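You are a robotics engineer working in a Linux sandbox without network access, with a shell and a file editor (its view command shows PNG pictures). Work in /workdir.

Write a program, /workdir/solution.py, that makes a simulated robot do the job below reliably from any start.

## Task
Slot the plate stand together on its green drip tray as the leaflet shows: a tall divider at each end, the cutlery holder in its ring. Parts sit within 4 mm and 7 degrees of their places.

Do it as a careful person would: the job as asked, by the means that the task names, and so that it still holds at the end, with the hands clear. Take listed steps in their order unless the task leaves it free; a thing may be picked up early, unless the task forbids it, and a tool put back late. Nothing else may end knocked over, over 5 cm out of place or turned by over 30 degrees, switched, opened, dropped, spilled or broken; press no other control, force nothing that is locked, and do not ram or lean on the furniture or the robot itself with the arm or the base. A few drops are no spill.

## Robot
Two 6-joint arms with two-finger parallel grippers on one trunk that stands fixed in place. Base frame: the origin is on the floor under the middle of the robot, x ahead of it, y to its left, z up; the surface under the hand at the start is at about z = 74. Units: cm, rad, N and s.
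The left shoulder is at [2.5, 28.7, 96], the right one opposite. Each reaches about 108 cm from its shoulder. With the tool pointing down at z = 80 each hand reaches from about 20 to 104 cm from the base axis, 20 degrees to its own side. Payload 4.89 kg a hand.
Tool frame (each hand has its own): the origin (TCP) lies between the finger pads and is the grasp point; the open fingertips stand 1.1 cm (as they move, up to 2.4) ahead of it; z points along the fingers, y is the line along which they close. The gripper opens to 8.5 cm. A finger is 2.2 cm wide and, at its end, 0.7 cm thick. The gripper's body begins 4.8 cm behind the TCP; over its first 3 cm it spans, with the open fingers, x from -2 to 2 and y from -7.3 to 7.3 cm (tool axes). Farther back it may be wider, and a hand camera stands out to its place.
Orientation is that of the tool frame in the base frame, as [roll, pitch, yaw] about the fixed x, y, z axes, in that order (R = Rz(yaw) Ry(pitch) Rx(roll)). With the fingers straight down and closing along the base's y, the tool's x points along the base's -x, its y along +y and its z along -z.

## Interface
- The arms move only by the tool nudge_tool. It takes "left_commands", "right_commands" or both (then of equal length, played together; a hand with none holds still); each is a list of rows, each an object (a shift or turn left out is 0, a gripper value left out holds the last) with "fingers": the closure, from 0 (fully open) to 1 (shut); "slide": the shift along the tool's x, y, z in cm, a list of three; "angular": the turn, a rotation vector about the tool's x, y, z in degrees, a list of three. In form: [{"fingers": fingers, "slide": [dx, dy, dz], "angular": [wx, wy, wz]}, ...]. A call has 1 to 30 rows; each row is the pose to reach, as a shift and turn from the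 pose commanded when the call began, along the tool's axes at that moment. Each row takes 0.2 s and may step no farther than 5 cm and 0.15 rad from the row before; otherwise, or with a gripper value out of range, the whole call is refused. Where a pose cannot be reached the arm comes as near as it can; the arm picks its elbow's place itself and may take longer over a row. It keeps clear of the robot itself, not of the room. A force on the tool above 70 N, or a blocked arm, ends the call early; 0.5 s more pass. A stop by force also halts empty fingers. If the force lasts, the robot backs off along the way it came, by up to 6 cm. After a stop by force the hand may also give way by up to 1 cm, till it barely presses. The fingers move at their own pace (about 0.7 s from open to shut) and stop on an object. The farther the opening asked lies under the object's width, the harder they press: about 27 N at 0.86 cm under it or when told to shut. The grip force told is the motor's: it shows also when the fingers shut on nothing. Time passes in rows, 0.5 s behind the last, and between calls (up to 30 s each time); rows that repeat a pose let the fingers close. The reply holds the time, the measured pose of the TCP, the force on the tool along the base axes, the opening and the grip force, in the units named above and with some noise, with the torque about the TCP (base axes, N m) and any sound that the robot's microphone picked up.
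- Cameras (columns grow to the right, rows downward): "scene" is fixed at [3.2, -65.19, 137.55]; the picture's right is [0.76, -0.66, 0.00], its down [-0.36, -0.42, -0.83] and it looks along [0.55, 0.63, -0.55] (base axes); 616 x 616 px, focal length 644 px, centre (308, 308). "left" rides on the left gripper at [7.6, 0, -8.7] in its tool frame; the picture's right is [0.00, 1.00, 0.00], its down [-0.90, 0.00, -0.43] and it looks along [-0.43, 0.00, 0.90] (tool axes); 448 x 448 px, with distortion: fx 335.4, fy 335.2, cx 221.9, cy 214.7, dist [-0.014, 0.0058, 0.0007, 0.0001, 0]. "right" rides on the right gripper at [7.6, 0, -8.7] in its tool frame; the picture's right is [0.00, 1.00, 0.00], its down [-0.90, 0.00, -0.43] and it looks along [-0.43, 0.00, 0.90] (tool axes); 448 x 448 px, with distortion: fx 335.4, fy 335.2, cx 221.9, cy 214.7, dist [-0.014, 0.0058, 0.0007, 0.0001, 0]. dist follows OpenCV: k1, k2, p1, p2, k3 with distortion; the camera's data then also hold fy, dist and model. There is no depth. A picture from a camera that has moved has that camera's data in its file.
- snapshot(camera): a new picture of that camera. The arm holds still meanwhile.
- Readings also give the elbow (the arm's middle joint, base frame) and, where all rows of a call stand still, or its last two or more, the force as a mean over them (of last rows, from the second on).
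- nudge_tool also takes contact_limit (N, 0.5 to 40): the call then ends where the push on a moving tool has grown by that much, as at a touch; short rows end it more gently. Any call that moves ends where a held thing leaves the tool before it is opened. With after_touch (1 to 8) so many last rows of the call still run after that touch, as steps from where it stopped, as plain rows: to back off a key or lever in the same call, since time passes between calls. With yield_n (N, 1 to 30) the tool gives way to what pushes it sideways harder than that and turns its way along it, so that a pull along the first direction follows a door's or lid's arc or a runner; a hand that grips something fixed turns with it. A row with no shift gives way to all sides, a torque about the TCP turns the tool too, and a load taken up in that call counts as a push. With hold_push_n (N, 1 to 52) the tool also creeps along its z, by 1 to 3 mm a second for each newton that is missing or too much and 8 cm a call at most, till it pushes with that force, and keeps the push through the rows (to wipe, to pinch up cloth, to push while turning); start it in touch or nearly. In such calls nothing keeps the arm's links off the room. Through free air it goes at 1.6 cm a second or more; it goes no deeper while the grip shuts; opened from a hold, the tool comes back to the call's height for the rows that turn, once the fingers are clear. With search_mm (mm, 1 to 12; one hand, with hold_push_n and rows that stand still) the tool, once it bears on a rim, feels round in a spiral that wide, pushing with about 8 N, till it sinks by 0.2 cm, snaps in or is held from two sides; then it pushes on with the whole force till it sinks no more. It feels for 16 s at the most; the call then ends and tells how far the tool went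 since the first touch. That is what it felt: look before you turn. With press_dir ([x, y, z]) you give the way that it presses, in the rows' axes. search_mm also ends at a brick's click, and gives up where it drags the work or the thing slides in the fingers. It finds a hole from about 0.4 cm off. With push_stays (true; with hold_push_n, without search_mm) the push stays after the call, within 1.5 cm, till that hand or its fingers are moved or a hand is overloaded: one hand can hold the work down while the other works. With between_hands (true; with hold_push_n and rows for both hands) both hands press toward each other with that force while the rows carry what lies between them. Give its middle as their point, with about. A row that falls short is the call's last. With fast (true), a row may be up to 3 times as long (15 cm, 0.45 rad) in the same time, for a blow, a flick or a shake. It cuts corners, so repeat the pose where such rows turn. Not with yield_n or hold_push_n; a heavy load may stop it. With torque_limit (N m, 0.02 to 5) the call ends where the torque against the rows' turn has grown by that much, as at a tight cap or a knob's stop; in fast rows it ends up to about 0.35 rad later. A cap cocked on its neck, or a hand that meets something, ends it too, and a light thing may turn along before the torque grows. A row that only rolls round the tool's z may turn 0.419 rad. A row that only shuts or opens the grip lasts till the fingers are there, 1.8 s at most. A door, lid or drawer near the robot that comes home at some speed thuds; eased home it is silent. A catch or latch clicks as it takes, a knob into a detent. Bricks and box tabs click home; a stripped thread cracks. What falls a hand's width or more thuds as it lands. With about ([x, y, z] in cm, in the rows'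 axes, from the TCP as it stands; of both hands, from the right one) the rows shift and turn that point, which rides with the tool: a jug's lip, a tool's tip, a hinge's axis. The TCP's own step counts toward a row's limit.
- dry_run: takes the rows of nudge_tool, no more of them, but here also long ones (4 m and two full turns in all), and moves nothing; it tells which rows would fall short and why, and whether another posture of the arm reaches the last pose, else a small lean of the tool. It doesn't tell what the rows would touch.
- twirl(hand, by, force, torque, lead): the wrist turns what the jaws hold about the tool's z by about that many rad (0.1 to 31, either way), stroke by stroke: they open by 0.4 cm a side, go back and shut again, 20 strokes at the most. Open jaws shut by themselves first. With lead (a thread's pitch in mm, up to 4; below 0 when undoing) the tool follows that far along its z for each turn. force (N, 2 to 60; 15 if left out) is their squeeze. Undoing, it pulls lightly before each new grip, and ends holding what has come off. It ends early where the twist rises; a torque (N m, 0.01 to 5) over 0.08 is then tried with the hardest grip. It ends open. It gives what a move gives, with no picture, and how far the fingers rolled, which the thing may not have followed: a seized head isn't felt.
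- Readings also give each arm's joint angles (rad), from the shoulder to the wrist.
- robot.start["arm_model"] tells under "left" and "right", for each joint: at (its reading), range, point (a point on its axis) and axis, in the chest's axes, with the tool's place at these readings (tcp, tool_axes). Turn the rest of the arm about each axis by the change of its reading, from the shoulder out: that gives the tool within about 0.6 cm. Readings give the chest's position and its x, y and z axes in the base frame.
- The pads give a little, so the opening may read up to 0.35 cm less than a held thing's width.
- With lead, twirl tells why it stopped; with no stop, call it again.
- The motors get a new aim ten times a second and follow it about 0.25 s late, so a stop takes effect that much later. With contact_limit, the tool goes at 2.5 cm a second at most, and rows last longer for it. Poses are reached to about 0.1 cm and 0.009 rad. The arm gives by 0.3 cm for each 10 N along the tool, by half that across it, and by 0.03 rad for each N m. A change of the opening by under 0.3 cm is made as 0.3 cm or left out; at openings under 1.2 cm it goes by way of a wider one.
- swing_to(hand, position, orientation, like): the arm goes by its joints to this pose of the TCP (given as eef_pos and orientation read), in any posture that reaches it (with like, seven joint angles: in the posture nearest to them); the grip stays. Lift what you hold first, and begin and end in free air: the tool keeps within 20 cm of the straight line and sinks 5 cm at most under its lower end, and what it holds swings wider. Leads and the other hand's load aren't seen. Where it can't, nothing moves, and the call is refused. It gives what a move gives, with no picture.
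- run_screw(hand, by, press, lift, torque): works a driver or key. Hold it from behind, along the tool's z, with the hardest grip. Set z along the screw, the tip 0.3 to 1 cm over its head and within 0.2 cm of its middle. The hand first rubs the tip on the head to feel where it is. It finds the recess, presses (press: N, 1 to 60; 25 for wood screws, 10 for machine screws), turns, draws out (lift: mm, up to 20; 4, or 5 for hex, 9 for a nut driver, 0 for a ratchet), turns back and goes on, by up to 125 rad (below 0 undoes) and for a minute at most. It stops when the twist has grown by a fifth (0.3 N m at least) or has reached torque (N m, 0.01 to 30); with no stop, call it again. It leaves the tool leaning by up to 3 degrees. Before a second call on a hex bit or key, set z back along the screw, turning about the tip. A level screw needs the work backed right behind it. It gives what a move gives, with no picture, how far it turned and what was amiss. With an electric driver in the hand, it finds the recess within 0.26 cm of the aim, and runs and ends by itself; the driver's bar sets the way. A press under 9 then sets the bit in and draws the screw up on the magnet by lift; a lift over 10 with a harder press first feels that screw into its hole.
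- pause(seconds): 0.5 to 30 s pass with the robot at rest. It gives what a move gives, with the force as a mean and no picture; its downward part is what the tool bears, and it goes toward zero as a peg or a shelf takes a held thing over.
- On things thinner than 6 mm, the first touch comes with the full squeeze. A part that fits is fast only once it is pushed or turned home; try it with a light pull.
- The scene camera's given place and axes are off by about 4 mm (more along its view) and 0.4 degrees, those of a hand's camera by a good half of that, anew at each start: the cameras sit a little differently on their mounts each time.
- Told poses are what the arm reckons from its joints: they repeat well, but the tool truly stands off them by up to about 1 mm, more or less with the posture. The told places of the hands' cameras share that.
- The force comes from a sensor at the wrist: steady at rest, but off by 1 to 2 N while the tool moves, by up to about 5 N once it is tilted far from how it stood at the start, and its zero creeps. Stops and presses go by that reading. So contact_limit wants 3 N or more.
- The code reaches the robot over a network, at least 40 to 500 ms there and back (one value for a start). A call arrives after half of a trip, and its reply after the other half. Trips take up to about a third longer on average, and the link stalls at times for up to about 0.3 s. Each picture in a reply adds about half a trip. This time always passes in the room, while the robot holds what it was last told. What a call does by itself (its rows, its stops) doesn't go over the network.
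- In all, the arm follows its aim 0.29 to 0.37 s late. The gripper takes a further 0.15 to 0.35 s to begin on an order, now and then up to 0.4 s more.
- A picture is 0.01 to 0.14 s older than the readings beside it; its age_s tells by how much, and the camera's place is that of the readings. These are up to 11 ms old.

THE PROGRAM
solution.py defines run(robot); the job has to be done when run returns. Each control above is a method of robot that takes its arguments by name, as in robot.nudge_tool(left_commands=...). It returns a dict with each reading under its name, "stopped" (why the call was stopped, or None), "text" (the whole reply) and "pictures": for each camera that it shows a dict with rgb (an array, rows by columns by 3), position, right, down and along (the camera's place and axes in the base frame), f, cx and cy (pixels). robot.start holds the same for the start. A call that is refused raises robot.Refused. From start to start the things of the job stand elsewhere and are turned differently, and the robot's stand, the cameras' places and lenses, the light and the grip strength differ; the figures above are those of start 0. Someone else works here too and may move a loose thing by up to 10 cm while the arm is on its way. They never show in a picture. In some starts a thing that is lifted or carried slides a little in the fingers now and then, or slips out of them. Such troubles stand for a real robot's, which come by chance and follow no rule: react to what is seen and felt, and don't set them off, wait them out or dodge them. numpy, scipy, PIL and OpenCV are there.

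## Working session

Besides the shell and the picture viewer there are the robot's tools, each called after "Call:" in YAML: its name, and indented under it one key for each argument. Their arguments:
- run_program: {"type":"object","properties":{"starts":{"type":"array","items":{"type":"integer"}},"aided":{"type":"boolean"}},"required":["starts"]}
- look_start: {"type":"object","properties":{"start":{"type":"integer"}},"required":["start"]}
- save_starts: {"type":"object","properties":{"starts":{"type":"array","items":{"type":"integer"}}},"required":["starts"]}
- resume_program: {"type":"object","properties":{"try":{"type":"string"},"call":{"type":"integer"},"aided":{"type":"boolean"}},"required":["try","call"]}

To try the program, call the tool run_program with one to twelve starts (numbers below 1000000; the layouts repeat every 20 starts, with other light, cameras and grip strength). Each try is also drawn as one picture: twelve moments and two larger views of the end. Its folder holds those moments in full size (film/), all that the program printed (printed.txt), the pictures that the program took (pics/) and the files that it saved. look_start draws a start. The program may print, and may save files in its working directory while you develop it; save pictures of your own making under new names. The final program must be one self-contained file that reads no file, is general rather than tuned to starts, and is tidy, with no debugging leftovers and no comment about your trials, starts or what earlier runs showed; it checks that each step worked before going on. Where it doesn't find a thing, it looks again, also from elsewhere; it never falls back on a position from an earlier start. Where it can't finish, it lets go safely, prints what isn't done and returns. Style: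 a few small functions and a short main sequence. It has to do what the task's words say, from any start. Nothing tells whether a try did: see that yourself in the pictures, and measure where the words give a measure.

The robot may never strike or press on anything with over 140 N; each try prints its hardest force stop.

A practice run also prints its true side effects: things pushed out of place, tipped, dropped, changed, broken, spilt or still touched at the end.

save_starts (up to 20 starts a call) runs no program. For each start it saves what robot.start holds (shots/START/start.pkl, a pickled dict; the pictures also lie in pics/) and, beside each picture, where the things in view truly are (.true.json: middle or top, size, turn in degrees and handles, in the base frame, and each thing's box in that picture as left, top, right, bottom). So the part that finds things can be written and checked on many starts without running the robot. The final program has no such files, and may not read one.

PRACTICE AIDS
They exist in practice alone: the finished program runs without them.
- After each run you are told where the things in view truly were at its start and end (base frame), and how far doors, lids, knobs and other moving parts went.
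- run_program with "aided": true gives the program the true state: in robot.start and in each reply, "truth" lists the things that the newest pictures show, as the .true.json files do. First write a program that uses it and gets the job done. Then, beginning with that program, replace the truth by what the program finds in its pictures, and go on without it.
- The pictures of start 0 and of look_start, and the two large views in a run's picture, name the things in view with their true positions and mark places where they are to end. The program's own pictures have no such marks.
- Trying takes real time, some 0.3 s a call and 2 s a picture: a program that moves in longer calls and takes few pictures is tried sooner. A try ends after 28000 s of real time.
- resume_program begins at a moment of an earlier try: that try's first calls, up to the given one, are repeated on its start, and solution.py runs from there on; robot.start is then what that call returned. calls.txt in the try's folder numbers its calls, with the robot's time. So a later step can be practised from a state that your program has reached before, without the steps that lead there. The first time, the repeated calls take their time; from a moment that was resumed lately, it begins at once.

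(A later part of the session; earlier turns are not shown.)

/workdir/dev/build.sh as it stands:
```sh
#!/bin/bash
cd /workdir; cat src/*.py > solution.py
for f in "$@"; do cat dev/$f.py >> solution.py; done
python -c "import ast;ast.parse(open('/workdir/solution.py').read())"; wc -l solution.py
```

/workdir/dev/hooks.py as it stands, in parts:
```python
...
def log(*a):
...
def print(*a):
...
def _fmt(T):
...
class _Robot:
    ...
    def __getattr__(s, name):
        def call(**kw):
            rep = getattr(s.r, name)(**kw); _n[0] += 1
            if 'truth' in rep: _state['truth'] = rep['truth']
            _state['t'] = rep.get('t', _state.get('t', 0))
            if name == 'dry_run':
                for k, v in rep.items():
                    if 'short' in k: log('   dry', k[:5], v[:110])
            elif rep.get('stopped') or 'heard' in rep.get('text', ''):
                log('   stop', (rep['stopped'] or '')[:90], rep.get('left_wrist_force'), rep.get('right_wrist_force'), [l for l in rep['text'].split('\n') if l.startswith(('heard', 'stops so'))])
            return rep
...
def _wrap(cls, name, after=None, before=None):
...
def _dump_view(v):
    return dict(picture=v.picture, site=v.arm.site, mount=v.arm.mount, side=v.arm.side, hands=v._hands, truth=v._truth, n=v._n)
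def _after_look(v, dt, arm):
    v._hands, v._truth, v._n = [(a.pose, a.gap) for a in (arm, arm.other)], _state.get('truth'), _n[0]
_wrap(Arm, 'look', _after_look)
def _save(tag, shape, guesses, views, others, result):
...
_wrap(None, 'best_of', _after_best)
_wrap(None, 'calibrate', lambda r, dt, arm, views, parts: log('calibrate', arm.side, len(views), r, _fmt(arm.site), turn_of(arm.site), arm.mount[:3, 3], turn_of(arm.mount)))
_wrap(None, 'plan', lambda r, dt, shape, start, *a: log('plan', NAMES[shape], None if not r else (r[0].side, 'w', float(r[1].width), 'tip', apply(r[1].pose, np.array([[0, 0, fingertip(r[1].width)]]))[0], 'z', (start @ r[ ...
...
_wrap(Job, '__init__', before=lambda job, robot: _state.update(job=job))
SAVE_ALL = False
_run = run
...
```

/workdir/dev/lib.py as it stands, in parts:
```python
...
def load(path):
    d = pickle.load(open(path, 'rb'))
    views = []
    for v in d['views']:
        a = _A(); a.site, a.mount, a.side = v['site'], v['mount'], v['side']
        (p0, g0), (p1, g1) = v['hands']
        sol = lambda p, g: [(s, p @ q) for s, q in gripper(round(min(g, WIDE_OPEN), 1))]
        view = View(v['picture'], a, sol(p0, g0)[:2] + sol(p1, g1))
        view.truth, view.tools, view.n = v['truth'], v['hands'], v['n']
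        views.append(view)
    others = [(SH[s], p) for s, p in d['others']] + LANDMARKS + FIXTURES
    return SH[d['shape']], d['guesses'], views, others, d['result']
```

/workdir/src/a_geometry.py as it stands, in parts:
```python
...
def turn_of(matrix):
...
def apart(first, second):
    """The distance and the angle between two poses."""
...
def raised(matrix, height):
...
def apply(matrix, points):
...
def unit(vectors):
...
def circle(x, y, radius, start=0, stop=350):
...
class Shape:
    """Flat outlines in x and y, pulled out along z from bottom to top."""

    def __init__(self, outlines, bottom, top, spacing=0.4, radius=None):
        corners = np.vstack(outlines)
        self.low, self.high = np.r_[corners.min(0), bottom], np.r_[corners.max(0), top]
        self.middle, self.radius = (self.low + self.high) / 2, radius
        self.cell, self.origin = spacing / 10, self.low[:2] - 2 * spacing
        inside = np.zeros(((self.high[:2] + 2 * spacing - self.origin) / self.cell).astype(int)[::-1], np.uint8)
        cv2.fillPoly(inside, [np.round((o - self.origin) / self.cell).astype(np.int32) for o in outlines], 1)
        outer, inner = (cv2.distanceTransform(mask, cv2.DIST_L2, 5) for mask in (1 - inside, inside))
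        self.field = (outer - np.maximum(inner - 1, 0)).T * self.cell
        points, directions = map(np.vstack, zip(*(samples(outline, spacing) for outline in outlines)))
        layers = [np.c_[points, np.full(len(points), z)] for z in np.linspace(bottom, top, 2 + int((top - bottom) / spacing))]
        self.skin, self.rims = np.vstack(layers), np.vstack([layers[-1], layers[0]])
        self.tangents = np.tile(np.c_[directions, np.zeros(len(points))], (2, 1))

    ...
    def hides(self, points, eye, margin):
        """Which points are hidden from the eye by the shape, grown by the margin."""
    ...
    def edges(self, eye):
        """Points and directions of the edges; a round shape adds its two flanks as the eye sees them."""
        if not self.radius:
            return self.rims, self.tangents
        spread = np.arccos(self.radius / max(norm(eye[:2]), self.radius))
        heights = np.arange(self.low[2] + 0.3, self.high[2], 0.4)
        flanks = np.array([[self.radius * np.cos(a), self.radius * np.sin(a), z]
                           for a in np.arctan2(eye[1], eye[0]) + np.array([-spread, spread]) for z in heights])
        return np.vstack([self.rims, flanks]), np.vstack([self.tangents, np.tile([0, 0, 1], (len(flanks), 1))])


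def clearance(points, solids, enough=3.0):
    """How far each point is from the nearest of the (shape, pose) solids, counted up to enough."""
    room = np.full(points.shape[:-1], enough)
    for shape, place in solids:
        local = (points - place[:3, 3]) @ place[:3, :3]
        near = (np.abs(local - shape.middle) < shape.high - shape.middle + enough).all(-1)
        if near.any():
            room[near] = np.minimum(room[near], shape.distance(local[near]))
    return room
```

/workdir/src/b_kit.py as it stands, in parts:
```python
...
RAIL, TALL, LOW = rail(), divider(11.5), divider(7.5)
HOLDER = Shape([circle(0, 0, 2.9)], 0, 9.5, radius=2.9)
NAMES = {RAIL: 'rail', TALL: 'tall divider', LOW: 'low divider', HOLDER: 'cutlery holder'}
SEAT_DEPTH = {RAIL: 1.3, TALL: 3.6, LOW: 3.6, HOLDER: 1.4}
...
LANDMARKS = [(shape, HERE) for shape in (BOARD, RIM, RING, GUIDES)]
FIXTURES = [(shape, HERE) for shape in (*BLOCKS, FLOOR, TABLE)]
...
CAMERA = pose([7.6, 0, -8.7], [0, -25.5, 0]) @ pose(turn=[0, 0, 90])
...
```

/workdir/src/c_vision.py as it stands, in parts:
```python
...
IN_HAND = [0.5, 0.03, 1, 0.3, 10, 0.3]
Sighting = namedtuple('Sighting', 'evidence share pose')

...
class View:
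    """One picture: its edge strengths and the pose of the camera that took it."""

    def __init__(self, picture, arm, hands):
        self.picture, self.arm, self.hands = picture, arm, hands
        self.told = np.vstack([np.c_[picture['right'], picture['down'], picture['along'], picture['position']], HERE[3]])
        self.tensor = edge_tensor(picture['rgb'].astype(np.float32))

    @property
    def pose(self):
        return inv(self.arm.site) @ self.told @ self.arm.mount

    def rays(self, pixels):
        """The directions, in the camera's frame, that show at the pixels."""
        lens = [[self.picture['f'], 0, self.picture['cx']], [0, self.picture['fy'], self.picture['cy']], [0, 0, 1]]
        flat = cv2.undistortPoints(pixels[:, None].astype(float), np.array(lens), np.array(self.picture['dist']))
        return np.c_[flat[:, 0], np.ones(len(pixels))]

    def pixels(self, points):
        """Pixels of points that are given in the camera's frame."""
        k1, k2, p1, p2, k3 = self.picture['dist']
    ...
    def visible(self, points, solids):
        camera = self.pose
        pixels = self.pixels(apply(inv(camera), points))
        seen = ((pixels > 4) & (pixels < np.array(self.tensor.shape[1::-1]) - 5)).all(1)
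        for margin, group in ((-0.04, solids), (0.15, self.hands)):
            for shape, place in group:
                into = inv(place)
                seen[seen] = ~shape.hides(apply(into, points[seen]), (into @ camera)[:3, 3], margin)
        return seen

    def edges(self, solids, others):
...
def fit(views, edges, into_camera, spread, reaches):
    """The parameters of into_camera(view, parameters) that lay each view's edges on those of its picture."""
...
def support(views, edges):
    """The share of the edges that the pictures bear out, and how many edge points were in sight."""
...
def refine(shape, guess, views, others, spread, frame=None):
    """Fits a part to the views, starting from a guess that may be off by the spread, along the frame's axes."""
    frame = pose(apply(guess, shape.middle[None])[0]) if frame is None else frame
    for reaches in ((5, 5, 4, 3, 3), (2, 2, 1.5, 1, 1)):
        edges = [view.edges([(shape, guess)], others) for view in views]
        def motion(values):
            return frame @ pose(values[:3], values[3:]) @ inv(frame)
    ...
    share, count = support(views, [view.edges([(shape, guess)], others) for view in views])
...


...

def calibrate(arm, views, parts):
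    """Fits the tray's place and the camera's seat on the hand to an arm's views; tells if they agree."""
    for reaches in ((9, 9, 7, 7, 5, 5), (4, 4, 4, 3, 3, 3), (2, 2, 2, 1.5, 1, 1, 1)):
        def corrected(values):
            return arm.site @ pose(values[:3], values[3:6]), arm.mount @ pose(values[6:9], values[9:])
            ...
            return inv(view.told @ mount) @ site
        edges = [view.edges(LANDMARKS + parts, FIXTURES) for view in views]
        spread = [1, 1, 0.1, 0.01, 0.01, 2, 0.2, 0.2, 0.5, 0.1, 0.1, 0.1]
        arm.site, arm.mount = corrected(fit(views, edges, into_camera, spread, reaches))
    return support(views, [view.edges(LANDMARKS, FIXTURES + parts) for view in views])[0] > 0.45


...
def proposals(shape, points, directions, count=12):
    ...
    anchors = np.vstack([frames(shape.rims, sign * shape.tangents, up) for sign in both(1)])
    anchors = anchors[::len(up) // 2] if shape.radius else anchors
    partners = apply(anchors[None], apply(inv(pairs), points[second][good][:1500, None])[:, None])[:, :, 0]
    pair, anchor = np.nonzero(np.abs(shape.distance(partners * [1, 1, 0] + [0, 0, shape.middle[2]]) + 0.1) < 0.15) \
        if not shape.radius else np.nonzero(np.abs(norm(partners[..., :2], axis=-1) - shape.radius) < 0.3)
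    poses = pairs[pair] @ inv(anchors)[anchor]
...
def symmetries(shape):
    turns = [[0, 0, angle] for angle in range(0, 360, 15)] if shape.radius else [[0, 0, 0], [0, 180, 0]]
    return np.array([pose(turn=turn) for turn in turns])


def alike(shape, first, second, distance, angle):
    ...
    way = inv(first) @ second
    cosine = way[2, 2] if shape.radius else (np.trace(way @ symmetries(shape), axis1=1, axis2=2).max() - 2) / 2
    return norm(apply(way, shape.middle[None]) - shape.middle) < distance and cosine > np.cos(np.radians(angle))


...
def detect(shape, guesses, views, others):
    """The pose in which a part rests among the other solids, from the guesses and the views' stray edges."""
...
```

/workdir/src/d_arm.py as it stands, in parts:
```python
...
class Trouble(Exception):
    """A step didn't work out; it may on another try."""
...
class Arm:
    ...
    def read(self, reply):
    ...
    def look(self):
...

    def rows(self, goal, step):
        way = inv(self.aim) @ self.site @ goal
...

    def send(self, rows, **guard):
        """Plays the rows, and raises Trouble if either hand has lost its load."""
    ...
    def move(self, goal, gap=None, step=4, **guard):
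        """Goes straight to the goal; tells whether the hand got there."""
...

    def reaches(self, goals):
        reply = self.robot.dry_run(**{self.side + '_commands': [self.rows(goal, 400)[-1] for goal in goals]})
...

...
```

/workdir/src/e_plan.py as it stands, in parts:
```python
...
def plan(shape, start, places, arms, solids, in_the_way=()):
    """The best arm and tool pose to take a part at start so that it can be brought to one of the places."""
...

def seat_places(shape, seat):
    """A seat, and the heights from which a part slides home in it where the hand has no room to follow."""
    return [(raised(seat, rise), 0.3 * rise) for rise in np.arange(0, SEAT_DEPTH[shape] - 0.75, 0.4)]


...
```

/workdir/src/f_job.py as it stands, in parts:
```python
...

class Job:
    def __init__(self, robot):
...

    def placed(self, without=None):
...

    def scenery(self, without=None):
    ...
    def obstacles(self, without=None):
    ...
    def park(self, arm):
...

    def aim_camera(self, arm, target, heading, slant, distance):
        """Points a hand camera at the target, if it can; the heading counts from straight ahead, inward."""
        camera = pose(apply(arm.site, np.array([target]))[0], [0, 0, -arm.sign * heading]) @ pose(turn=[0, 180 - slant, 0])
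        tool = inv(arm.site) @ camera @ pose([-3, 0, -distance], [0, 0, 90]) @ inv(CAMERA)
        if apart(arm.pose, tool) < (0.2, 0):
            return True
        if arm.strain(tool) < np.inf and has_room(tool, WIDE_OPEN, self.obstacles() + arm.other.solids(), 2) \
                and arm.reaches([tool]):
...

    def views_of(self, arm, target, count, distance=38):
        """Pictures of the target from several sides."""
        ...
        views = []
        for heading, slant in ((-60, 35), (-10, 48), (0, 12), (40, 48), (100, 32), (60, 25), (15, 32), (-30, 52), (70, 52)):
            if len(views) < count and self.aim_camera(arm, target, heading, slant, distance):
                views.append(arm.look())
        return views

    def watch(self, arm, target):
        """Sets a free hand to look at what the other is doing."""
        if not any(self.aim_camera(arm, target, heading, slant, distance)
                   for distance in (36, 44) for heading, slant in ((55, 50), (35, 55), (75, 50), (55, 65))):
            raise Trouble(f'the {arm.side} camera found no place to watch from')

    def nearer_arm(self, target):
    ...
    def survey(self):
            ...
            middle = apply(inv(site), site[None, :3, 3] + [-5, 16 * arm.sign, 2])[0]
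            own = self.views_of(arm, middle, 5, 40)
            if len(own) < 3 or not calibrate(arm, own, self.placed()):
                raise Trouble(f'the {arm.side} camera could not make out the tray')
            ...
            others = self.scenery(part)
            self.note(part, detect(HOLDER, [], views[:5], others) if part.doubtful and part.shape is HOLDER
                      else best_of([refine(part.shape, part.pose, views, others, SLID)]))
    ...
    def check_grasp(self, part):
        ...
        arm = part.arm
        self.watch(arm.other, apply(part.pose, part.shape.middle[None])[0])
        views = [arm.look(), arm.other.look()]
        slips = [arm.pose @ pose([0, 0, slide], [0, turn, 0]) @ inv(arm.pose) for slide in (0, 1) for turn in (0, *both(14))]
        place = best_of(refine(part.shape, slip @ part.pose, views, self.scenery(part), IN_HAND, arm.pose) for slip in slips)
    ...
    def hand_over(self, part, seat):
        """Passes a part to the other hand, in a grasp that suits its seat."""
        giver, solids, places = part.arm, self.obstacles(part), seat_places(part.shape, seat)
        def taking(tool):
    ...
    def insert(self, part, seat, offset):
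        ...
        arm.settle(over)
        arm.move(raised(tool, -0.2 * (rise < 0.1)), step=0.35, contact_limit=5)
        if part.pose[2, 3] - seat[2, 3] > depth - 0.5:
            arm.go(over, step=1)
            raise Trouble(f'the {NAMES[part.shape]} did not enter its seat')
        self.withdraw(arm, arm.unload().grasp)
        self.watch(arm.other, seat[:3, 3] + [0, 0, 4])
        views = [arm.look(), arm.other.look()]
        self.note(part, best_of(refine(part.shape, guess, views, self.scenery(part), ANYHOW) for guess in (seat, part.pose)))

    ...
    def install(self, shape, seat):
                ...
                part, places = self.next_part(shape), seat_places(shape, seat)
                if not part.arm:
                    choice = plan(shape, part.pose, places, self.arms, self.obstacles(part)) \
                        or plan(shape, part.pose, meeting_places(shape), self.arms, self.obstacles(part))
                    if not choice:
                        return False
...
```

```bash
cd /workdir && python - <<'EOF'
import re
def sub(path, old, new, count=1):
    s=open(path).read()
    assert old in s, (path, old)
    open(path,'w').write(s.replace(old,new,count))
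g='src/a_geometry.py'
sub(g,"def __init__(self, outlines, bottom, top, spacing=0.4, radius=None):","def __init__(self, outlines, bottom, top, spacing=0.4):")
sub(g,"self.middle, self.radius = (self.low + self.high) / 2, radius","self.middle = (self.low + self.high) / 2")
sub(g,'''        """Points and directions of the edges; a round shape adds its two flanks as the eye sees them."""
        if not self.radius:
            return self.rims, self.tangents
''','''        """Points and directions of the edges."""
        return self.rims, self.tangents


class Can(Shape):
    """A cylinder with an open top and a lip round each end."""

    def __init__(self, radius, height):
        super().__init__([circle(0, 0, radius)], 0, height)
        self.radius, top = radius, self.rims[:, 2] > 0
        lips, mouth = (self.rims * [1 + by / radius, 1 + by / radius, 1] for by in (0.1, -0.13))
        self.rims, self.tangents = np.vstack([lips, mouth[top]]), np.vstack([self.tangents, self.tangents[top]])

    def edges(self, eye):
        """The rims, and the two flanks as the eye sees them."""
''')
sub('src/b_kit.py',"HOLDER = Shape([circle(0, 0, 2.9)], 0, 9.5, radius=2.9)","HOLDER = Can(2.8, 9.5)")
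v='src/c_vision.py'
sub(v,"anchors = anchors[::len(up) // 2] if shape.radius else anchors","anchors = anchors[::len(up) // 3] if shape is HOLDER else anchors")
sub(v,"if not shape.radius else np.nonzero","if shape is not HOLDER else np.nonzero")
sub(v,"for angle in range(0, 360, 15)] if shape.radius else","for angle in range(0, 360, 15)] if shape is HOLDER else")
sub(v,"way[2, 2] if shape.radius else","way[2, 2] if shape is HOLDER else")
sub(v,'''        self.picture, self.arm, self.hands = picture, arm, hands
''','''        self.picture, self.hands = picture, hands
''')
sub(v,'''
    @property
    def pose(self):
        return inv(self.arm.site) @ self.told @ self.arm.mount
''','''        self.pose = inv(arm.site) @ self.told @ arm.mount
''')
sub(v,'''def calibrate(arm, views, parts):
    """Fits the tray's place and the camera's seat on the hand to an arm's views; tells if they agree."""
    for reaches in ((9, 9, 7, 7, 5, 5), (4, 4, 4, 3, 3, 3), (2, 2, 2, 1.5, 1, 1, 1)):
''','''def calibrate(arm, views, solids, others, spread, rounds):
    """Fits the tray's place and the camera's seat on the hand to an arm's views; gives the share borne out."""
    for reaches in rounds:
''')
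sub(v,'''        edges = [view.edges(LANDMARKS + parts, FIXTURES) for view in views]
        spread = [1, 1, 0.1, 0.01, 0.01, 2, 0.2, 0.2, 0.5, 0.1, 0.1, 0.1]
        arm.site, arm.mount = corrected(fit(views, edges, into_camera, spread, reaches))
    return support(views, [view.edges(LANDMARKS, FIXTURES + parts) for view in views])[0] > 0.45
''','''        edges = [view.edges(solids, others) for view in views]
        arm.site, arm.mount = corrected(fit(views, edges, into_camera, spread, reaches))
        for view in views:
            view.pose = inv(arm.site) @ view.told @ arm.mount
    return support(views, edges)[0]
''')
sub(v,"    for reaches in ((5, 5, 4, 3, 3), (2, 2, 1.5, 1, 1)):","    for reaches in REACHES[1:]:")
sub(v,"Sighting = ","""SET_UP = [1, 1, 0.1, 0.01, 0.01, 2, 0.2, 0.2, 0.5, 0.1, 0.1, 0.1]  # the same for the tray, then for a camera on its hand
REACHES = (9, 9, 7, 7, 5, 5), (5, 5, 4, 3, 3), (2, 2, 1.5, 1, 1)  # how far, in pixels, each step of a fit looks for edges
Sighting = """)

j='src/f_job.py'
sub(j,"not calibrate(arm, own, self.placed()):","calibrate(arm, own, self.placed() + LANDMARKS, FIXTURES, SET_UP, REACHES) < 0.5:")
sub(j,'''    def aim_camera(self, arm, target, heading, slant, distance):
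        """Points a hand camera at the target, if it can; the heading counts from straight ahead, inward."""
        camera = pose(apply(arm.site, np.array([target]))[0], [0, 0, -arm.sign * heading]) @ pose(turn=[0, 180 - slant, 0])
        tool = inv(arm.site) @ camera @ pose([-3, 0, -distance], [0, 0, 90]) @ inv(CAMERA)
        if apart(arm.pose, tool) < (0.2, 0):
            return True
''','''    def visit(self, arm, tool):
        """Takes a free hand to the pose if it can get there; tells whether it did."""
''')
sub(j,'''        for heading, slant in ((-60, 35), (-10, 48), (0, 12), (40, 48), (100, 32), (60, 25), (15, 32), (-30, 52), (70, 52)):
            if len(views) < count and self.aim_camera(arm, target, heading, slant, distance):
''','''        for outlook in OUTLOOKS:
            if len(views) < count and self.visit(arm, arm.vantage(target, *outlook)):
''')
sub(j,"def views_of(self, arm, target, count, distance=38):","def views_of(self, arm, target, count):")
sub(j,"self.views_of(arm, middle, 5, 40)","self.views_of(arm, middle, 6)")
sub(j,"views[:5]","views[:6]")
sub(j,'''    def watch(self, arm, target):
        """Sets a free hand to look at what the other is doing."""
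        if not any(self.aim_camera(arm, target, heading, slant, distance)
                   for distance in (36, 44) for heading, slant in ((55, 50), (35, 55), (75, 50), (55, 65))):
            raise Trouble(f'the {arm.side} camera found no place to watch from')
''','''    def watch(self, arm, part, place):
        """Pictures of a part from a hand's own camera, and from where the free hand's sees most of it."""
        rims, solids = apply(place, part.shape.rims), self.scenery(part) + arm.solids()
        def shown(tool):
            eye = (tool @ CAMERA)[:3, 3]
            return in_sight(rims, eye, solids, 0).mean() * (2 + abs(unit(eye - rims.mean(0)) @ arm.pose[:3, 1]))
        tools = [arm.other.vantage(rims.mean(0), heading, slant, 34) for heading in (-10, 15, 35, 55, 75) for slant in (45, 60)]
        if not any(self.visit(arm.other, tool) for tool in sorted(tools, key=shown, reverse=True)):
            return [arm.look()]
        return [arm.look(), arm.other.look()]
''')
sub(j,'''        self.watch(arm.other, apply(part.pose, part.shape.middle[None])[0])
        views = [arm.look(), arm.other.look()]
''','''        views = self.watch(arm, part, part.pose)
''')
sub(j,'''        self.watch(arm.other, seat[:3, 3] + [0, 0, 4])
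        views = [arm.look(), arm.other.look()]
''','''        views = self.watch(arm, part, seat)
''')
sub(j,'''class Job:''','''OUTLOOKS = [(-60, 35, 40), (-10, 48, 42), (0, 12, 46), (40, 48, 40), (100, 32, 38), (60, 20, 27),  # heading, slant, distance
            (15, 32, 30), (-30, 52, 36), (70, 52, 36), (-30, 25, 38)]


class Job:''')
sub(j,'''                if not part.arm:
                    choice = plan(shape, part.pose, places, self''','''                if not part.arm:
                    for arm in self.arms:
                        self.park(arm)
                    choice = plan(shape, part.pose, seat_places(shape, seat, 1.15), self''')
sub(j,'''        arm.move(raised(tool, -0.2 * (rise < 0.1)), step=0.35, contact_limit=5)
''','''        arm.move(raised(tool, -0.2 * (rise < 0.1)), step=0.35, contact_limit=5)
        if arm.pose[2, 3] > tool[2, 3] + 0.5:
            arm.feel_down()
''')
sub(j,"part.arm, self.obstacles(part), seat_places(part.shape, seat)","part.arm, self.obstacles(part), seat_places(part.shape, seat, 1.15)")
sub('src/e_plan.py','''def seat_places(shape, seat):''','''def seat_places(shape, seat, entry=0.7):''')
sub('src/e_plan.py',"np.arange(0, SEAT_DEPTH[shape] - 0.75, 0.4)","np.arange(0, SEAT_DEPTH[shape] - entry, 0.2)")
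a='src/d_arm.py'
sub(a,'''    def rows(self''','''    def vantage(self, target, heading, slant, distance):
        """The tool pose that points the camera at the target; the heading counts from straight ahead, inward."""
        at = pose(apply(self.site, np.array([target]))[0], [0, 0, -self.sign * heading]) @ pose(turn=[0, 180 - slant, 0])
        return inv(self.site) @ at @ pose([-3, 0, -distance], [0, 0, 90]) @ inv(CAMERA)

    def rows(self''')
sub(a,'''    def reaches(self''','''    def feel_down(self):
        """Feels round for the hole under the load, and pushes the load gently into it."""
        self.send([dict(slide=[0, 0, 0])], hold_push_n=8, search_mm=4, press_dir=(-self.told[2, :3]).tolist())
        self.aim = self.told

    def reaches(self''')
sub(v,'''        for margin, group in ((-0.04, solids), (0.15, self.hands)):
            for shape, place in group:
                into = inv(place)
                seen[seen] = ~shape.hides(apply(into, points[seen]), (into @ camera)[:3, 3], margin)
        return seen
''','''        for margin, group in ((-0.04, solids), (0.15, self.hands)):
            seen[seen] = in_sight(points[seen], camera[:3, 3], group, margin)
        return seen
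''')
sub(g,'''def clearance(''','''def in_sight(points, eye, solids, margin):
    """Which points none of the (shape, pose) solids hides from the eye."""
    seen = np.ones(len(points), bool)
    for shape, place in solids:
        into = inv(place)
        seen[seen] = ~shape.hides(apply(into, points[seen]), into[:3] @ [*eye, 1], margin)
    return seen


def clearance(''')
h='dev/hooks.py'
sub(h,"return dict(picture=v.picture, site=v.arm.site, mount=v.arm.mount, side=v.arm.side, hands=v._hands, truth=v._truth, n=v._n)","return dict(picture=v.picture, pose=v.pose, site=v._site, mount=v._arm.mount, side=v._arm.side, hands=v._hands, truth=v._truth, n=v._n)")
sub(h,"    v._hands, v._truth, v._n =","    v._arm, v._site = arm, arm.site\n    v._hands, v._truth, v._n =")
sub(h,"_wrap(None, 'calibrate', lambda r, dt, arm, views, parts: log('calibrate', arm.side, len(views), r, _fmt(arm.site), turn_of(arm.site), arm.mount[:3, 3], turn_of(arm.mount)))",
"""def _after_calibrate(r, dt, arm, views, solids, others, spread, rounds):
    log('calibrate' if len(views) > 1 else '      align', arm.side, len(views), round(r, 2), arm.site[:3, 3], turn_of(arm.site), *([arm.mount[:3, 3], turn_of(arm.mount)] if len(views) > 1 else []))
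    if len(views) > 1 and SAVE_ALL: _save('calib', RAIL, [], views, solids, (arm.site, arm.mount))
_wrap(None, 'calibrate', _after_calibrate)""")
sub(h,"            elif rep.get('stopped')","            elif 'search_mm' in kw:\n                log('   FEEL', rep['text'][:60], [l for l in rep['text'].split('\\n') if 'search' in l or 'sank' in l or 'felt' in l], list(rep))\n            elif rep.get('stopped')")
sub(h,"SAVE_ALL = False","SAVE_ALL = True")
sub('dev/lib.py',"        view.truth,","        view.pose = v.get('pose', view.pose); view.arm = a\n        view.truth,")
EOF
dev/build.sh hooks; python -c "
exec(open('/workdir/dev/lib.py').read())
shape,guesses,views,others,res=load('runs/011_start5/detect_0039.pkl')
print(detect(shape,guesses,views,others))"
```

```text
1091 solution.py
[[ 9.94756258e-01  1.02262013e-01 -1.57218081e-03  3.10409594e+01]
 [-1.02262318e-01  9.94757463e-01 -1.14323677e-04 -1.68770987e+01]
 [ 1.55224762e-03  2.74499046e-04  9.99998757e-01  2.37960423e-03]
 [ 0.00000000e+00  0.00000000e+00  0.00000000e+00  1.00000000e+00]]
```

Call:
run_program:
  starts: [0,2,6,13]
  aided: true

```text
start 0: the program ran to its end; ended at 743 s after 372 calls; force stops 0; side effects: none; picture: runs/012_start0/film.png
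truly, at the start (base frame, cm): slotted rail middle [50.3, -7.0, 77.4], turned -90.0 degrees; slotted rail middle [45.8, -7.0, 77.4], turned -90.0 degrees; low divider middle [61.8, 29.0, 78.9], turned -90.0 degrees; low divider middle [61.8, 26.0, 78.9], turned -90.0 degrees; low divider middle [61.8, 23.0, 78.9], turned -90.0 degrees; low divider middle [61.8, 20.0, 78.9], turned -90.0 degrees; low divider middle [61.8, 17.0, 78.9], turned -90.0 degrees; low divider middle [61.8, 14.0, 78.9], turned -90.0 degrees; tall divider middle [65.8, -29.5, 80.9], turned -90.0 degrees; tall divider middle [65.8, -34.0, 80.9], turned -90.0 degrees; cutlery holder middle [44.5, -34.9, 79.9], turned -4.0 degrees; plate stand board middle [59.8, -7.0, 75.9], turned -90.0 degrees; drip tray middle [63.8, -7.0, 76.1], turned -90.0 degrees; plate stand leaflet middle [95.9, 13.6, 87.3], turned -96.0 degrees
truly, at the end (base frame, cm): slotted rail middle [68.2, -3.4, 77.8], turned -90.0 degrees; slotted rail middle [59.2, -3.4, 77.8], turned -90.0 degrees; low divider middle [63.6, 4.1, 80.1], turned -90.0 degrees; low divider middle [63.7, 1.1, 80.1], turned -90.0 degrees; low divider middle [63.7, -1.9, 80.1], turned -90.0 degrees; low divider middle [63.7, -4.9, 80.1], turned -90.0 degrees; low divider middle [63.7, -7.9, 80.1], turned -90.0 degrees; low divider middle [63.7, -10.9, 80.1], turned -90.0 degrees; tall divider middle [63.7, 7.1, 82.1], turned -90.0 degrees; tall divider middle [63.7, -13.9, 82.1], turned -90.0 degrees; cutlery holder middle [63.8, -20.4, 80.3], turned 38.0 degrees
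the left hand was held up on its way; trying again

start 2: the program ran to its end; ended at 729 s after 415 calls; force stops 0; side effects: none; picture: runs/012_start2/film.png
truly, at the start (base frame, cm): slotted rail middle [65.3, -17.0, 77.4], turned -90.0 degrees; slotted rail middle [60.8, -17.0, 77.4], turned -90.0 degrees; low divider middle [76.8, 19.0, 78.9], turned -90.0 degrees; low divider middle [76.8, 16.0, 78.9], turned -90.0 degrees; low divider middle [76.8, 13.0, 78.9], turned -90.0 degrees; low divider middle [76.8, 10.0, 78.9], turned -90.0 degrees; low divider middle [76.8, 7.0, 78.9], turned -90.0 degrees; low divider middle [76.8, 4.0, 78.9], turned -90.0 degrees; tall divider middle [80.8, -39.5, 80.9], turned -90.0 degrees; tall divider middle [80.8, -44.0, 80.9], turned -90.0 degrees; cutlery holder middle [62.6, -40.5, 79.9], turned -41.0 degrees; plate stand board middle [74.8, -17.0, 75.9], turned -90.0 degrees; drip tray middle [78.8, -17.0, 76.1], turned -90.0 degrees
truly, at the end (base frame, cm): slotted rail middle [83.2, -13.4, 77.8], turned -90.0 degrees; slotted rail middle [74.2, -13.5, 77.8], turned -90.0 degrees; low divider middle [78.7, -5.9, 80.1], turned -90.0 degrees; low divider middle [78.7, -8.9, 80.1], turned -90.0 degrees; low divider middle [78.7, -11.9, 80.1], turned -90.0 degrees; low divider middle [78.7, -14.9, 80.1], turned -90.0 degrees; low divider middle [78.7, -17.9, 80.1], turned -90.0 degrees; low divider middle [78.7, -20.9, 80.1], turned -90.0 degrees; tall divider middle [78.7, -2.9, 82.1], turned -90.0 degrees; tall divider middle [78.7, -23.9, 82.1], turned -90.0 degrees; cutlery holder middle [78.8, -30.3, 80.3], turned 14.0 degrees
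the right hand was held up on its way; trying again

start 6: the program crashed; ended at 852 s after 431 calls; force stops 0; side effects: none; picture: runs/012_start6/film.png
truly, at the start (base frame, cm): slotted rail middle [45.3, 3.0, 77.4], turned -90.0 degrees; slotted rail middle [40.8, 3.0, 77.4], turned -90.0 degrees; low divider middle [56.8, 39.0, 78.9], turned -90.0 degrees; low divider middle [56.8, 36.0, 78.9], turned -90.0 degrees; low divider middle [56.8, 33.0, 78.9], turned -90.0 degrees; low divider middle [56.8, 30.0, 78.9], turned -90.0 degrees; low divider middle [56.8, 27.0, 78.9], turned -90.0 degrees; low divider middle [56.8, 24.0, 78.9], turned -90.0 degrees; tall divider middle [60.8, -19.5, 80.9], turned -90.0 degrees; tall divider middle [60.8, -24.0, 80.9], turned -90.0 degrees; cutlery holder middle [42.1, -27.7, 79.9], turned 38.0 degrees; plate stand leaflet middle [89.4, 21.6, 87.3], turned -78.0 degrees; drip tray middle [58.8, 3.0, 76.1], turned -90.0 degrees; plate stand board middle [54.8, 3.0, 75.9], turned -90.0 degrees
truly, at the end (base frame, cm): slotted rail middle [63.3, 6.6, 77.8], turned -90.0 degrees; slotted rail middle [54.3, 6.6, 77.8], turned -90.0 degrees; low divider middle [58.8, 14.1, 80.1], turned -90.0 degrees; low divider middle [58.8, 11.1, 80.1], turned -90.0 degrees; low divider middle [58.8, 8.1, 80.1], turned -90.0 degrees; low divider middle [58.8, 5.1, 80.1], turned -90.0 degrees; low divider middle [58.8, 2.1, 80.1], turned -90.0 degrees; low divider middle [58.8, -0.9, 80.1], turned -90.0 degrees; tall divider middle [58.8, 17.1, 82.1], turned -90.0 degrees; tall divider middle [58.8, -3.9, 82.1], turned -90.0 degrees; cutlery holder middle [56.8, -22.2, 78.1], turned 0.0 degrees
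the rail did not enter its seat; trying again
the cutlery holder is not where it was; trying again
the cutlery holder did not enter its seat; trying again
the right hand was held up on its way; trying again
the right hand was held up on its way; trying again
the right hand was held up on its way; trying again
the right hand was held up on its way; trying again
the right hand was held up on its way; trying again
the right hand was held up on its way; trying again
the right hand was held up on its way; trying again
the right hand was held up on its way; trying again
the right hand was held up on its way; trying again
the right hand was held up on its way; trying again
the right hand was held up on its way; trying again
Not done: cutlery holder
Traceback (most recent call last):
  File "solution.py", line 1088, in run
    _run(_Robot(robot))
    ~~~~^^^^^^^^^^^^^^^
  File "solution.py", line 1004, in run
    job.park(arm)
    ~~~~~~~~^^^^^
  File "solution.py", line 782, in park
    self.travel(arm, inv(arm.site) @ pose([48, tray[1] + 48 * arm.sign, 106], [0, 180, 0]), WIDE_OPEN)
    ~~~~~~~~~~~^^^^^^^^^^^^^^^^^^^^^^^^^^^^^^^^^^^^^^^^^^^^^^^^^^^^^^^^^^^^^^^^^^^^^^^^^^^^^^^^^^^^^^^
  File "solution.py", line 778, in travel
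    arm.go(stop, gap=opening, step=2.5 if arm.load else 4)
    ~~~~~~^^^^^^^^^^^^^^^^^^^^^^^^^^^^^^^^^^^^^^^^^^^^^^^^
  File "solution.py", line 605, in go
    if not self.move(goal, **how):
           ~~~~~~~~~^^^^^^^^^^^^^
  File "solution.py", line 599, in move
    freely = self.send(rows + rows[-1:], **guard)
  File "solution.py", line 585, in send
    raise Trouble(f'the {NAMES[part.shape]} slipped out of the {arm.side} hand')
<run_path>.Trouble: the cutlery holder slipped out of the right hand

start 13: the program ran to its end; ended at 608 s after 370 calls; force stops 0; side effects: none; picture: runs/012_start13/film.png
truly, at the start (base frame, cm): slotted rail middle [60.3, 3.0, 77.4], turned -90.0 degrees; slotted rail middle [55.8, 3.0, 77.4], turned -90.0 degrees; low divider middle [71.8, 39.0, 78.9], turned -90.0 degrees; low divider middle [71.8, 36.0, 78.9], turned -90.0 degrees; low divider middle [71.8, 33.0, 78.9], turned -90.0 degrees; low divider middle [71.8, 30.0, 78.9], turned -90.0 degrees; low divider middle [71.8, 27.0, 78.9], turned -90.0 degrees; low divider middle [71.8, 24.0, 78.9], turned -90.0 degrees; tall divider middle [75.8, -19.5, 80.9], turned -90.0 degrees; tall divider middle [75.8, -24.0, 80.9], turned -90.0 degrees; cutlery holder middle [57.5, -24.3, 79.9], turned 91.0 degrees; drip tray middle [73.8, 3.0, 76.1], turned -90.0 degrees; plate stand board middle [69.8, 3.0, 75.9], turned -90.0 degrees; plate stand leaflet middle [100.5, 31.5, 87.3], turned -86.0 degrees
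truly, at the end (base frame, cm): slotted rail middle [78.3, 6.5, 77.8], turned -90.0 degrees; slotted rail middle [69.3, 6.6, 77.8], turned -90.0 degrees; low divider middle [73.8, 14.1, 80.1], turned -90.0 degrees; low divider middle [73.8, 11.1, 80.1], turned -90.0 degrees; low divider middle [73.8, 8.1, 80.1], turned -90.0 degrees; low divider middle [73.8, 5.1, 80.1], turned -90.0 degrees; low divider middle [73.8, 2.1, 80.1], turned -91.0 degrees; low divider middle [73.8, -0.9, 80.1], turned -90.0 degrees; tall divider middle [73.8, 17.1, 82.1], turned -91.0 degrees; tall divider middle [73.8, -3.9, 82.1], turned -90.0 degrees; cutlery holder middle [73.6, -10.4, 80.3], turned 135.0 degrees
the low divider is not where it was; trying again
```

```bash
cd /workdir; grep -v dry runs/012_start6/log.txt | cut -c1-240 | sed -n '1,2p;14,32p'; echo ...; grep -v dry runs/012_start6/log.txt | cut -c1-260 | sed -n '/===== cutlery/,$p' | head -40; grep -B3 -A3 PRINT runs/012_start{0,2,13}/log.txt | cut -c1-250
```

```text
[24 35s] calibrate right 6 0.72 [58.85  3.03 75.04] [  0.    -0.02 -89.85] [ 0.05 -0.04 -0.82] [ 0.01  0.31 -0.02]
[44 65s] calibrate left 6 0.73 [58.72  2.92 75.21] [ -0.02  -0.03 -90.01] [0.05 0.28 0.55] [-0.13  0.27 -0.01]
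[44 65s] detect cutlery holder 6 views [ 30.82 -16.66  -0.05] [  0.  -1. -40.] ERR [ 0.16 -0.08 -0.16] yaw 38.0 tilt 0 3.2s
[44 65s] ===== rail [-3.6  4.5  0.4]
[47 77s] plan rail ('left', 'w', 1.0, 'tip', array([-0. ,  0.8, -0. ]), 'z', array([-0.,  0., -1.]), 'x', array([-1., -0.,  0.]), 0.05) 0.2s
[50 83s]    best rail n=1 views=1 ev=57 share=0.79 moved [-0.09 -0.07 -0.  ] 0.1deg ERR [-0.03  0.1  -0.15] yaw -90.0 tilt 0 
[60 104s]    best rail n=6 views=2 ev=134 share=0.78 moved [ 0.15 -0.05  0.04] 0.9deg ERR [ 0.05  0.06 -0.01] yaw -90.0 tilt 0 
[64 125s]    FEEL t: 125.2
left_eef_pos: [63.33, 6.6, 79.58]
left_orientation: [] ['stopped', 'text', 't', 'left_eef_pos', 'left_orientation', 'left_wrist_force', 'left_mean force', 'left_moment', 'left_finger_gap', 'left_gripper_force', 'left_joint angles', 'left_elbow', 'left hand out of reach, app
[65 127s] PRINT the rail did not enter its seat; trying again
[70 131s]    best rail n=6 views=2 ev=138 share=0.79 moved [ 0.   -0.02 -0.02] 0.3deg ERR [-0.01  0.08 -0.08] yaw -90.0 tilt 1 
[73 150s]    FEEL t: 149.8
left_eef_pos: [63.41, 6.67, 79.11]
left_orientation [] ['stopped', 'text', 't', 'left_eef_pos', 'left_orientation', 'left_wrist_force', 'left_mean force', 'left_moment', 'left_finger_gap', 'left_gripper_force', 'left_joint angles', 'left_elbow', 'left hand out of reach, appr
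[73 150s]    withdraw left part at [-3.62  4.56  0.72] gap 0.99
[79 157s]    best rail n=2 views=2 ev=225 share=0.79 moved [0.07 0.   0.14] 0.4deg ERR [ 0.03 -0.02 -0.02] yaw -90.0 tilt 0 
[79 157s] ===== rail [-3.6 -4.5  0.4]
[84 170s] plan rail ('left', 'w', 1.0, 'tip', array([ 0. ,  0.8, -0. ]), 'z', array([-0., -0., -1.]), 'x', array([-1.,  0.,  0.]), 0.05) 0.2s
[87 176s]    best rail n=1 views=1 ev=47 share=0.68 moved [ 0.19 -0.08 -0.  ] 0.1deg ERR [-0.04 -0.2  -0.15] yaw -90.0 tilt 0 
[98 199s]    best rail n=6 views=2 ev=139 share=0.79 moved [-0.21 -0.08  0.11] 0.8deg ERR [ 0.03  0.06 -0.02] yaw -90.0 tilt 0 
...
[332 680s] ===== cutlery holder [13.3  0.   0.4]
[337 692s] plan cutlery holder ('right', 'w', 5.8, 'tip', array([-0.  , -0.  ,  4.55]), 'z', array([ 0.01,  0.  , -1.  ]), 'x', array([ 0.34, -0.94,  0.  ]), 0.4) 0.0s
[339 696s]    best cutlery holder n=1 views=1 ev=-25 share=0.08 moved [-0.23  0.06 -0.  ] 1.1deg ERR [-7.19  1.05 -0.16] yaw 38.0 tilt 0 REJECTED
[339 696s] PRINT the cutlery holder is not where it was; trying again
[361 727s]    best cutlery holder n=12 views=6 ev=340 share=0.76 moved [ 0.15  0.36 -0.34] 7.1deg ERR [ 0.12  0.07 -0.13] yaw 38.0 tilt 0 
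[361 727s] detect cutlery holder 6 views [31.54 -9.31 -0.02] [-0.  0. 50.] ERR [ 0.12  0.07 -0.13] yaw 38.0 tilt 0 3.9s
[364 736s] plan cutlery holder ('right', 'w', 5.8, 'tip', array([-0.  ,  0.  ,  4.55]), 'z', array([-0., -0., -1.]), 'x', array([ 0.34, -0.94,  0.  ]), 0.4) 0.0s
[367 740s]    best cutlery holder n=1 views=1 ev=42 share=0.72 moved [ 0.02 -0.05 -0.03] 1.1deg ERR [ 0.07  0.05 -0.17] yaw 38.0 tilt 0 
[377 763s]    best cutlery holder n=6 views=2 ev=67 share=0.77 moved [-0.04  0.13  0.05] 0.5deg ERR [ 0.12  0.04 -0.09] yaw 77.0 tilt 0 
[382 784s]    FEEL t: 784.1
left_eef_pos: [42.18, -13.24, 102.1]
left_orientati [] ['stopped', 'text', 't', 'left_eef_pos', 'left_orientation', 'left_wrist_force', 'left_mean force', 'left_moment', 'left_finger_gap', 'left_gripper_force', 'left_joint angles', 'left_elbow', 'right_eef_pos', 'right_orientation', 'right_wrist_
[383 786s] PRINT the cutlery holder did not enter its seat; trying again
[388 789s]    best cutlery holder n=6 views=2 ev=66 share=0.76 moved [ 0.04  0.01 -0.05] 0.1deg ERR [ 0.11  0.02 -0.08] yaw 77.0 tilt 0 
[390 794s] PRINT the right hand was held up on its way; trying again
[391 795s] PRINT the right hand was held up on its way; trying again
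[397 801s]    best cutlery holder n=6 views=2 ev=66 share=0.76 moved [-0.01 -0.01  0.03] 0.1deg ERR [ 0.1   0.08 -0.03] yaw 77.0 tilt 0 
[399 806s] PRINT the right hand was held up on its way; trying again
[400 807s] PRINT the right hand was held up on its way; trying again
[401 808s] PRINT the right hand was held up on its way; trying again
[407 813s]    best cutlery holder n=6 views=2 ev=65 share=0.76 moved [ 0.01  0.03 -0.04] 0.1deg ERR [ 0.12  0.09 -0.13] yaw 77.0 tilt 0 
[409 818s] PRINT the right hand was held up on its way; trying again
[410 819s] PRINT the right hand was held up on its way; trying again
[416 825s]    best cutlery holder n=6 views=2 ev=67 share=0.76 moved [ 0.01 -0.03  0.04] 0.1deg ERR [ 0.11  0.06 -0.04] yaw 76.0 tilt 0 
[418 829s] PRINT the right hand was held up on its way; trying again
[419 830s] PRINT the right hand was held up on its way; trying again
[420 832s] PRINT the right hand was held up on its way; trying again
[426 837s]    best cutlery holder n=6 views=2 ev=65 share=0.75 moved [-0.    0.01  0.  ] 0.1deg ERR [ 0.09  0.05 -0.05] yaw 76.0 tilt 0 
[428 841s] PRINT the right hand was held up on its way; trying again
[428 841s] PRINT Not done: cutlery holder
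[431 852s] Traceback (most recent call last):
  File "solution.py", line 1088, in run
    _run(_Robot(robot))
    ~~~~^^^^^^^^^^^^^^^
  File "solution.py", line 1004, in run
    job.park(arm)
    ~~~~~~~~^^^^^
  File "solution.py", line 782, in park
    self.travel(arm, inv(arm.site) @ pose([48, tray[1] + 48 * arm.sign, 106], [0, 180, 0]), WIDE_OPEN)
    ~~~~~~~~~~~^^^^^^^^^^^^^^^^^^^^^^^^^^^^^^^^^^^^^^^^^^^^^^^^^^^^^^^^^^^^^^^^^^^^^^^^^^^^^^^^^^^^^^^
runs/012_start0/log.txt-left_eef_pos: [63.43, 4.02, 85.78]
runs/012_start0/log.txt-left_orientation [] ['stopped', 'text', 't', 'left_eef_pos', 'left_orientation', 'left_wrist_force', 'left_mean force', 'left_moment', 'left_finger_gap', 'left_gripper_force', 'left_joint angles', 'left_elbow', 'right_eef_pos'
runs/012_start0/log.txt-[317 644s]    withdraw left part at [-11.16  -0.18   2.84] gap 0.81
runs/012_start0/log.txt:[319 649s] PRINT the left hand was held up on its way; trying again
runs/012_start0/log.txt-[341 679s]    best low divider n=13 views=6 ev=293 share=0.85 moved [ 0.11 -0.17  0.06] 0.6deg ERR [-0.08  0.02 -0.01] yaw -90.0 tilt 0 
runs/012_start0/log.txt-[341 679s] detect low divider 6 views [-10.99  -0.17   1.26] [69. 69. 70.] ERR [-0.08  0.02 -0.01] yaw -90.0 tilt 0 3.5s
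runs/012_start0/log.txt-[341 679s] ===== cutlery holder [13.3  0.   0.4]
--
runs/012_start2/log.txt-[274 475s]    best low divider n=6 views=2 ev=63 share=0.66 moved [-0.01  0.03  0.01] 0.3deg ERR [-0.12 -0.22 -0.09] yaw -90.0 tilt 0 
runs/012_start2/log.txt-[278 484s]    stop stopped in row 12 (left hand): the force on the tool changed by as much as was asked; the  [-1.2, 0.2, -0.3] [1.2, -0.1, -1.8] []
runs/012_start2/log.txt-[278 484s]    withdraw left part at [-8.1   0.01  2.89] gap 0.8
runs/012_start2/log.txt:[282 490s] PRINT the right hand was held up on its way; trying again
runs/012_start2/log.txt-[303 515s]    best low divider n=13 views=6 ev=343 share=0.88 moved [-0.06 -0.17  0.05] 0.2deg ERR [-0.05 -0.2  -0.01] yaw -90.0 tilt 0 
runs/012_start2/log.txt-[303 515s] detect low divider 6 views [-8.16 -0.17  1.25] [69. 69. 69.] ERR [-0.05 -0.2  -0.01] yaw -90.0 tilt 0 3.4s
runs/012_start2/log.txt-[303 515s] ===== low divider [-11.1   0.    1.2]
--
runs/012_start13/log.txt-[178 294s]    best low divider n=2 views=2 ev=84 share=0.86 moved [-0.    0.31 -0.25] 0.4deg ERR [ 0.08 -0.03 -0.36] yaw -90.0 tilt 0 
runs/012_start13/log.txt-[182 303s] plan low divider ('right', 'w', 0.8, 'tip', array([-6. ,  3.4, -0. ]), 'z', array([-0.01,  0.74, -0.67]), 'x', array([ 0.  , -0.67, -0.74]), 4.83) 1.1s
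runs/012_start13/log.txt-[184 308s]    best low divider n=1 views=1 ev=28 share=0.85 moved [-0.13 -0.68  0.  ] 0.3deg ERR [-0.6   0.11 -0.36] yaw -90.0 tilt 0 
runs/012_start13/log.txt:[184 308s] PRINT the low divider is not where it was; trying again
runs/012_start13/log.txt-[203 326s]    best low divider n=13 views=6 ev=293 share=0.86 moved [-0.04  0.01  0.02] 0.4deg ERR [-0.21  0.03 -0.09] yaw -90.0 tilt 0 
runs/012_start13/log.txt-[203 326s] detect low divider 6 views [3.86 0.01 1.22] [69. 69. 70.] ERR [-0.21  0.03 -0.09] yaw -90.0 tilt 0 3.4s
runs/012_start13/log.txt-[203 326s] ===== low divider [0.9 0.  1.2]
```

View /workdir/runs/012_start6/film.png

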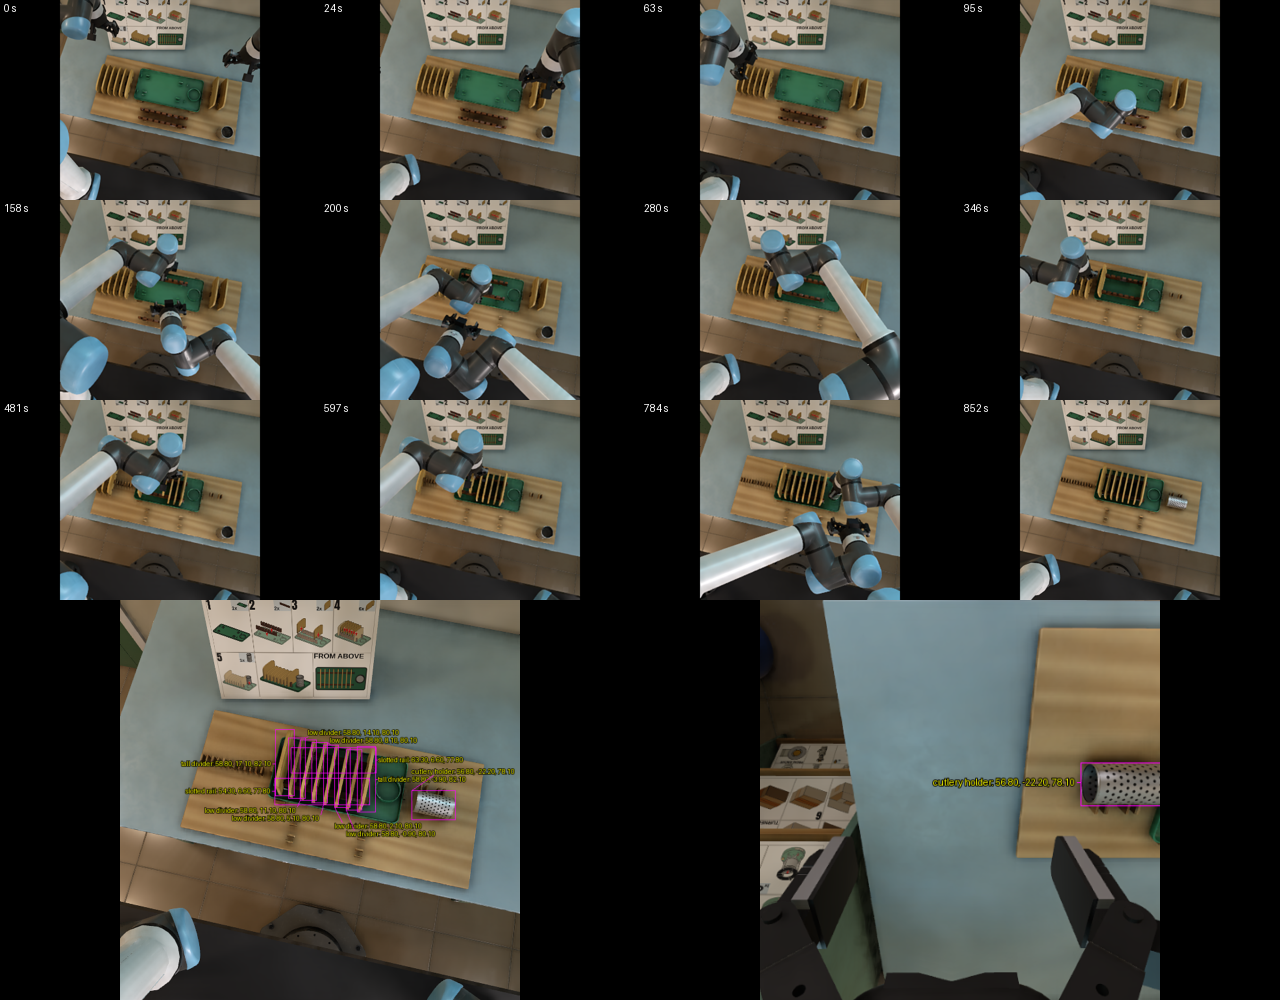

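```bash
cd /workdir && sed -n '378,392p' runs/012_start6/calls.txt | cut -c1-400; grep -A2 FEEL runs/012_start6/log.txt | cut -c1-900 | head -20; grep -c FEEL runs/012*/log.txt
```

```text
378 766.5 s nudge_tool
379 768.1 s nudge_tool
380 769.7 s nudge_tool
381 771.0 s nudge_tool
382 784.1 s nudge_tool
383 785.7 s nudge_tool
384 787.2 s nudge_tool
385 787.7 s dry_run
386 789.3 s nudge_tool
387 789.8 s snapshot
388 790.6 s snapshot
389 792.6 s nudge_tool
390 794.0 s nudge_tool
391 795.4 s nudge_tool
392 797.0 s nudge_tool
[64 125s]    FEEL t: 125.2
left_eef_pos: [63.33, 6.6, 79.58]
left_orientation: [] ['stopped', 'text', 't', 'left_eef_pos', 'left_orientation', 'left_wrist_force', 'left_mean force', 'left_moment', 'left_finger_gap', 'left_gripper_force', 'left_joint angles', 'left_elbow', 'left hand out of reach, approached as far as the arm can', 'right_eef_pos', 'right_orientation', 'right_wrist_force', 'right_mean force', 'right_moment', 'right_finger_gap', 'right_gripper_force', 'right_joint angles', 'right_elbow', "left joints allow a turn about the tool's z of", 'chest position', 'chest axes', 'truth', 'pictures']
--
[73 150s]    FEEL t: 149.8
left_eef_pos: [63.41, 6.67, 79.11]
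left_orientation [] ['stopped', 'text', 't', 'left_eef_pos', 'left_orientation', 'left_wrist_force', 'left_mean force', 'left_moment', 'left_finger_gap', 'left_gripper_force', 'left_joint angles', 'left_elbow', 'left hand out of reach, approached as far as the arm can', 'right_eef_pos', 'right_orientation', 'right_wrist_force', 'right_mean force', 'right_moment', 'right_finger_gap', 'right_gripper_force', 'right_joint angles', 'right_elbow', "left joints allow a turn about the tool's z of", 'the left upper arm leant on something, up to 25 N', 'chest position', 'chest axes', 'truth', 'pictures']
--
[382 784s]    FEEL t: 784.1
left_eef_pos: [42.18, -13.24, 102.1]
left_orientati [] ['stopped', 'text', 't', 'left_eef_pos', 'left_orientation', 'left_wrist_force', 'left_mean force', 'left_moment', 'left_finger_gap', 'left_gripper_force', 'left_joint angles', 'left_elbow', 'right_eef_pos', 'right_orientation', 'right_wrist_force', 'right_mean force', 'right_moment', 'right_finger_gap', 'right_gripper_force', 'right_joint angles', 'right_elbow', 'right hand out of reach, approached as far as the arm can', "right joints allow a turn about the tool's z of", 'chest position', 'chest axes', 'truth', 'pictures']
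runs/012_start0/log.txt:3
runs/012_start13/log.txt:2
runs/012_start2/log.txt:2
runs/012_start6/log.txt:3
```

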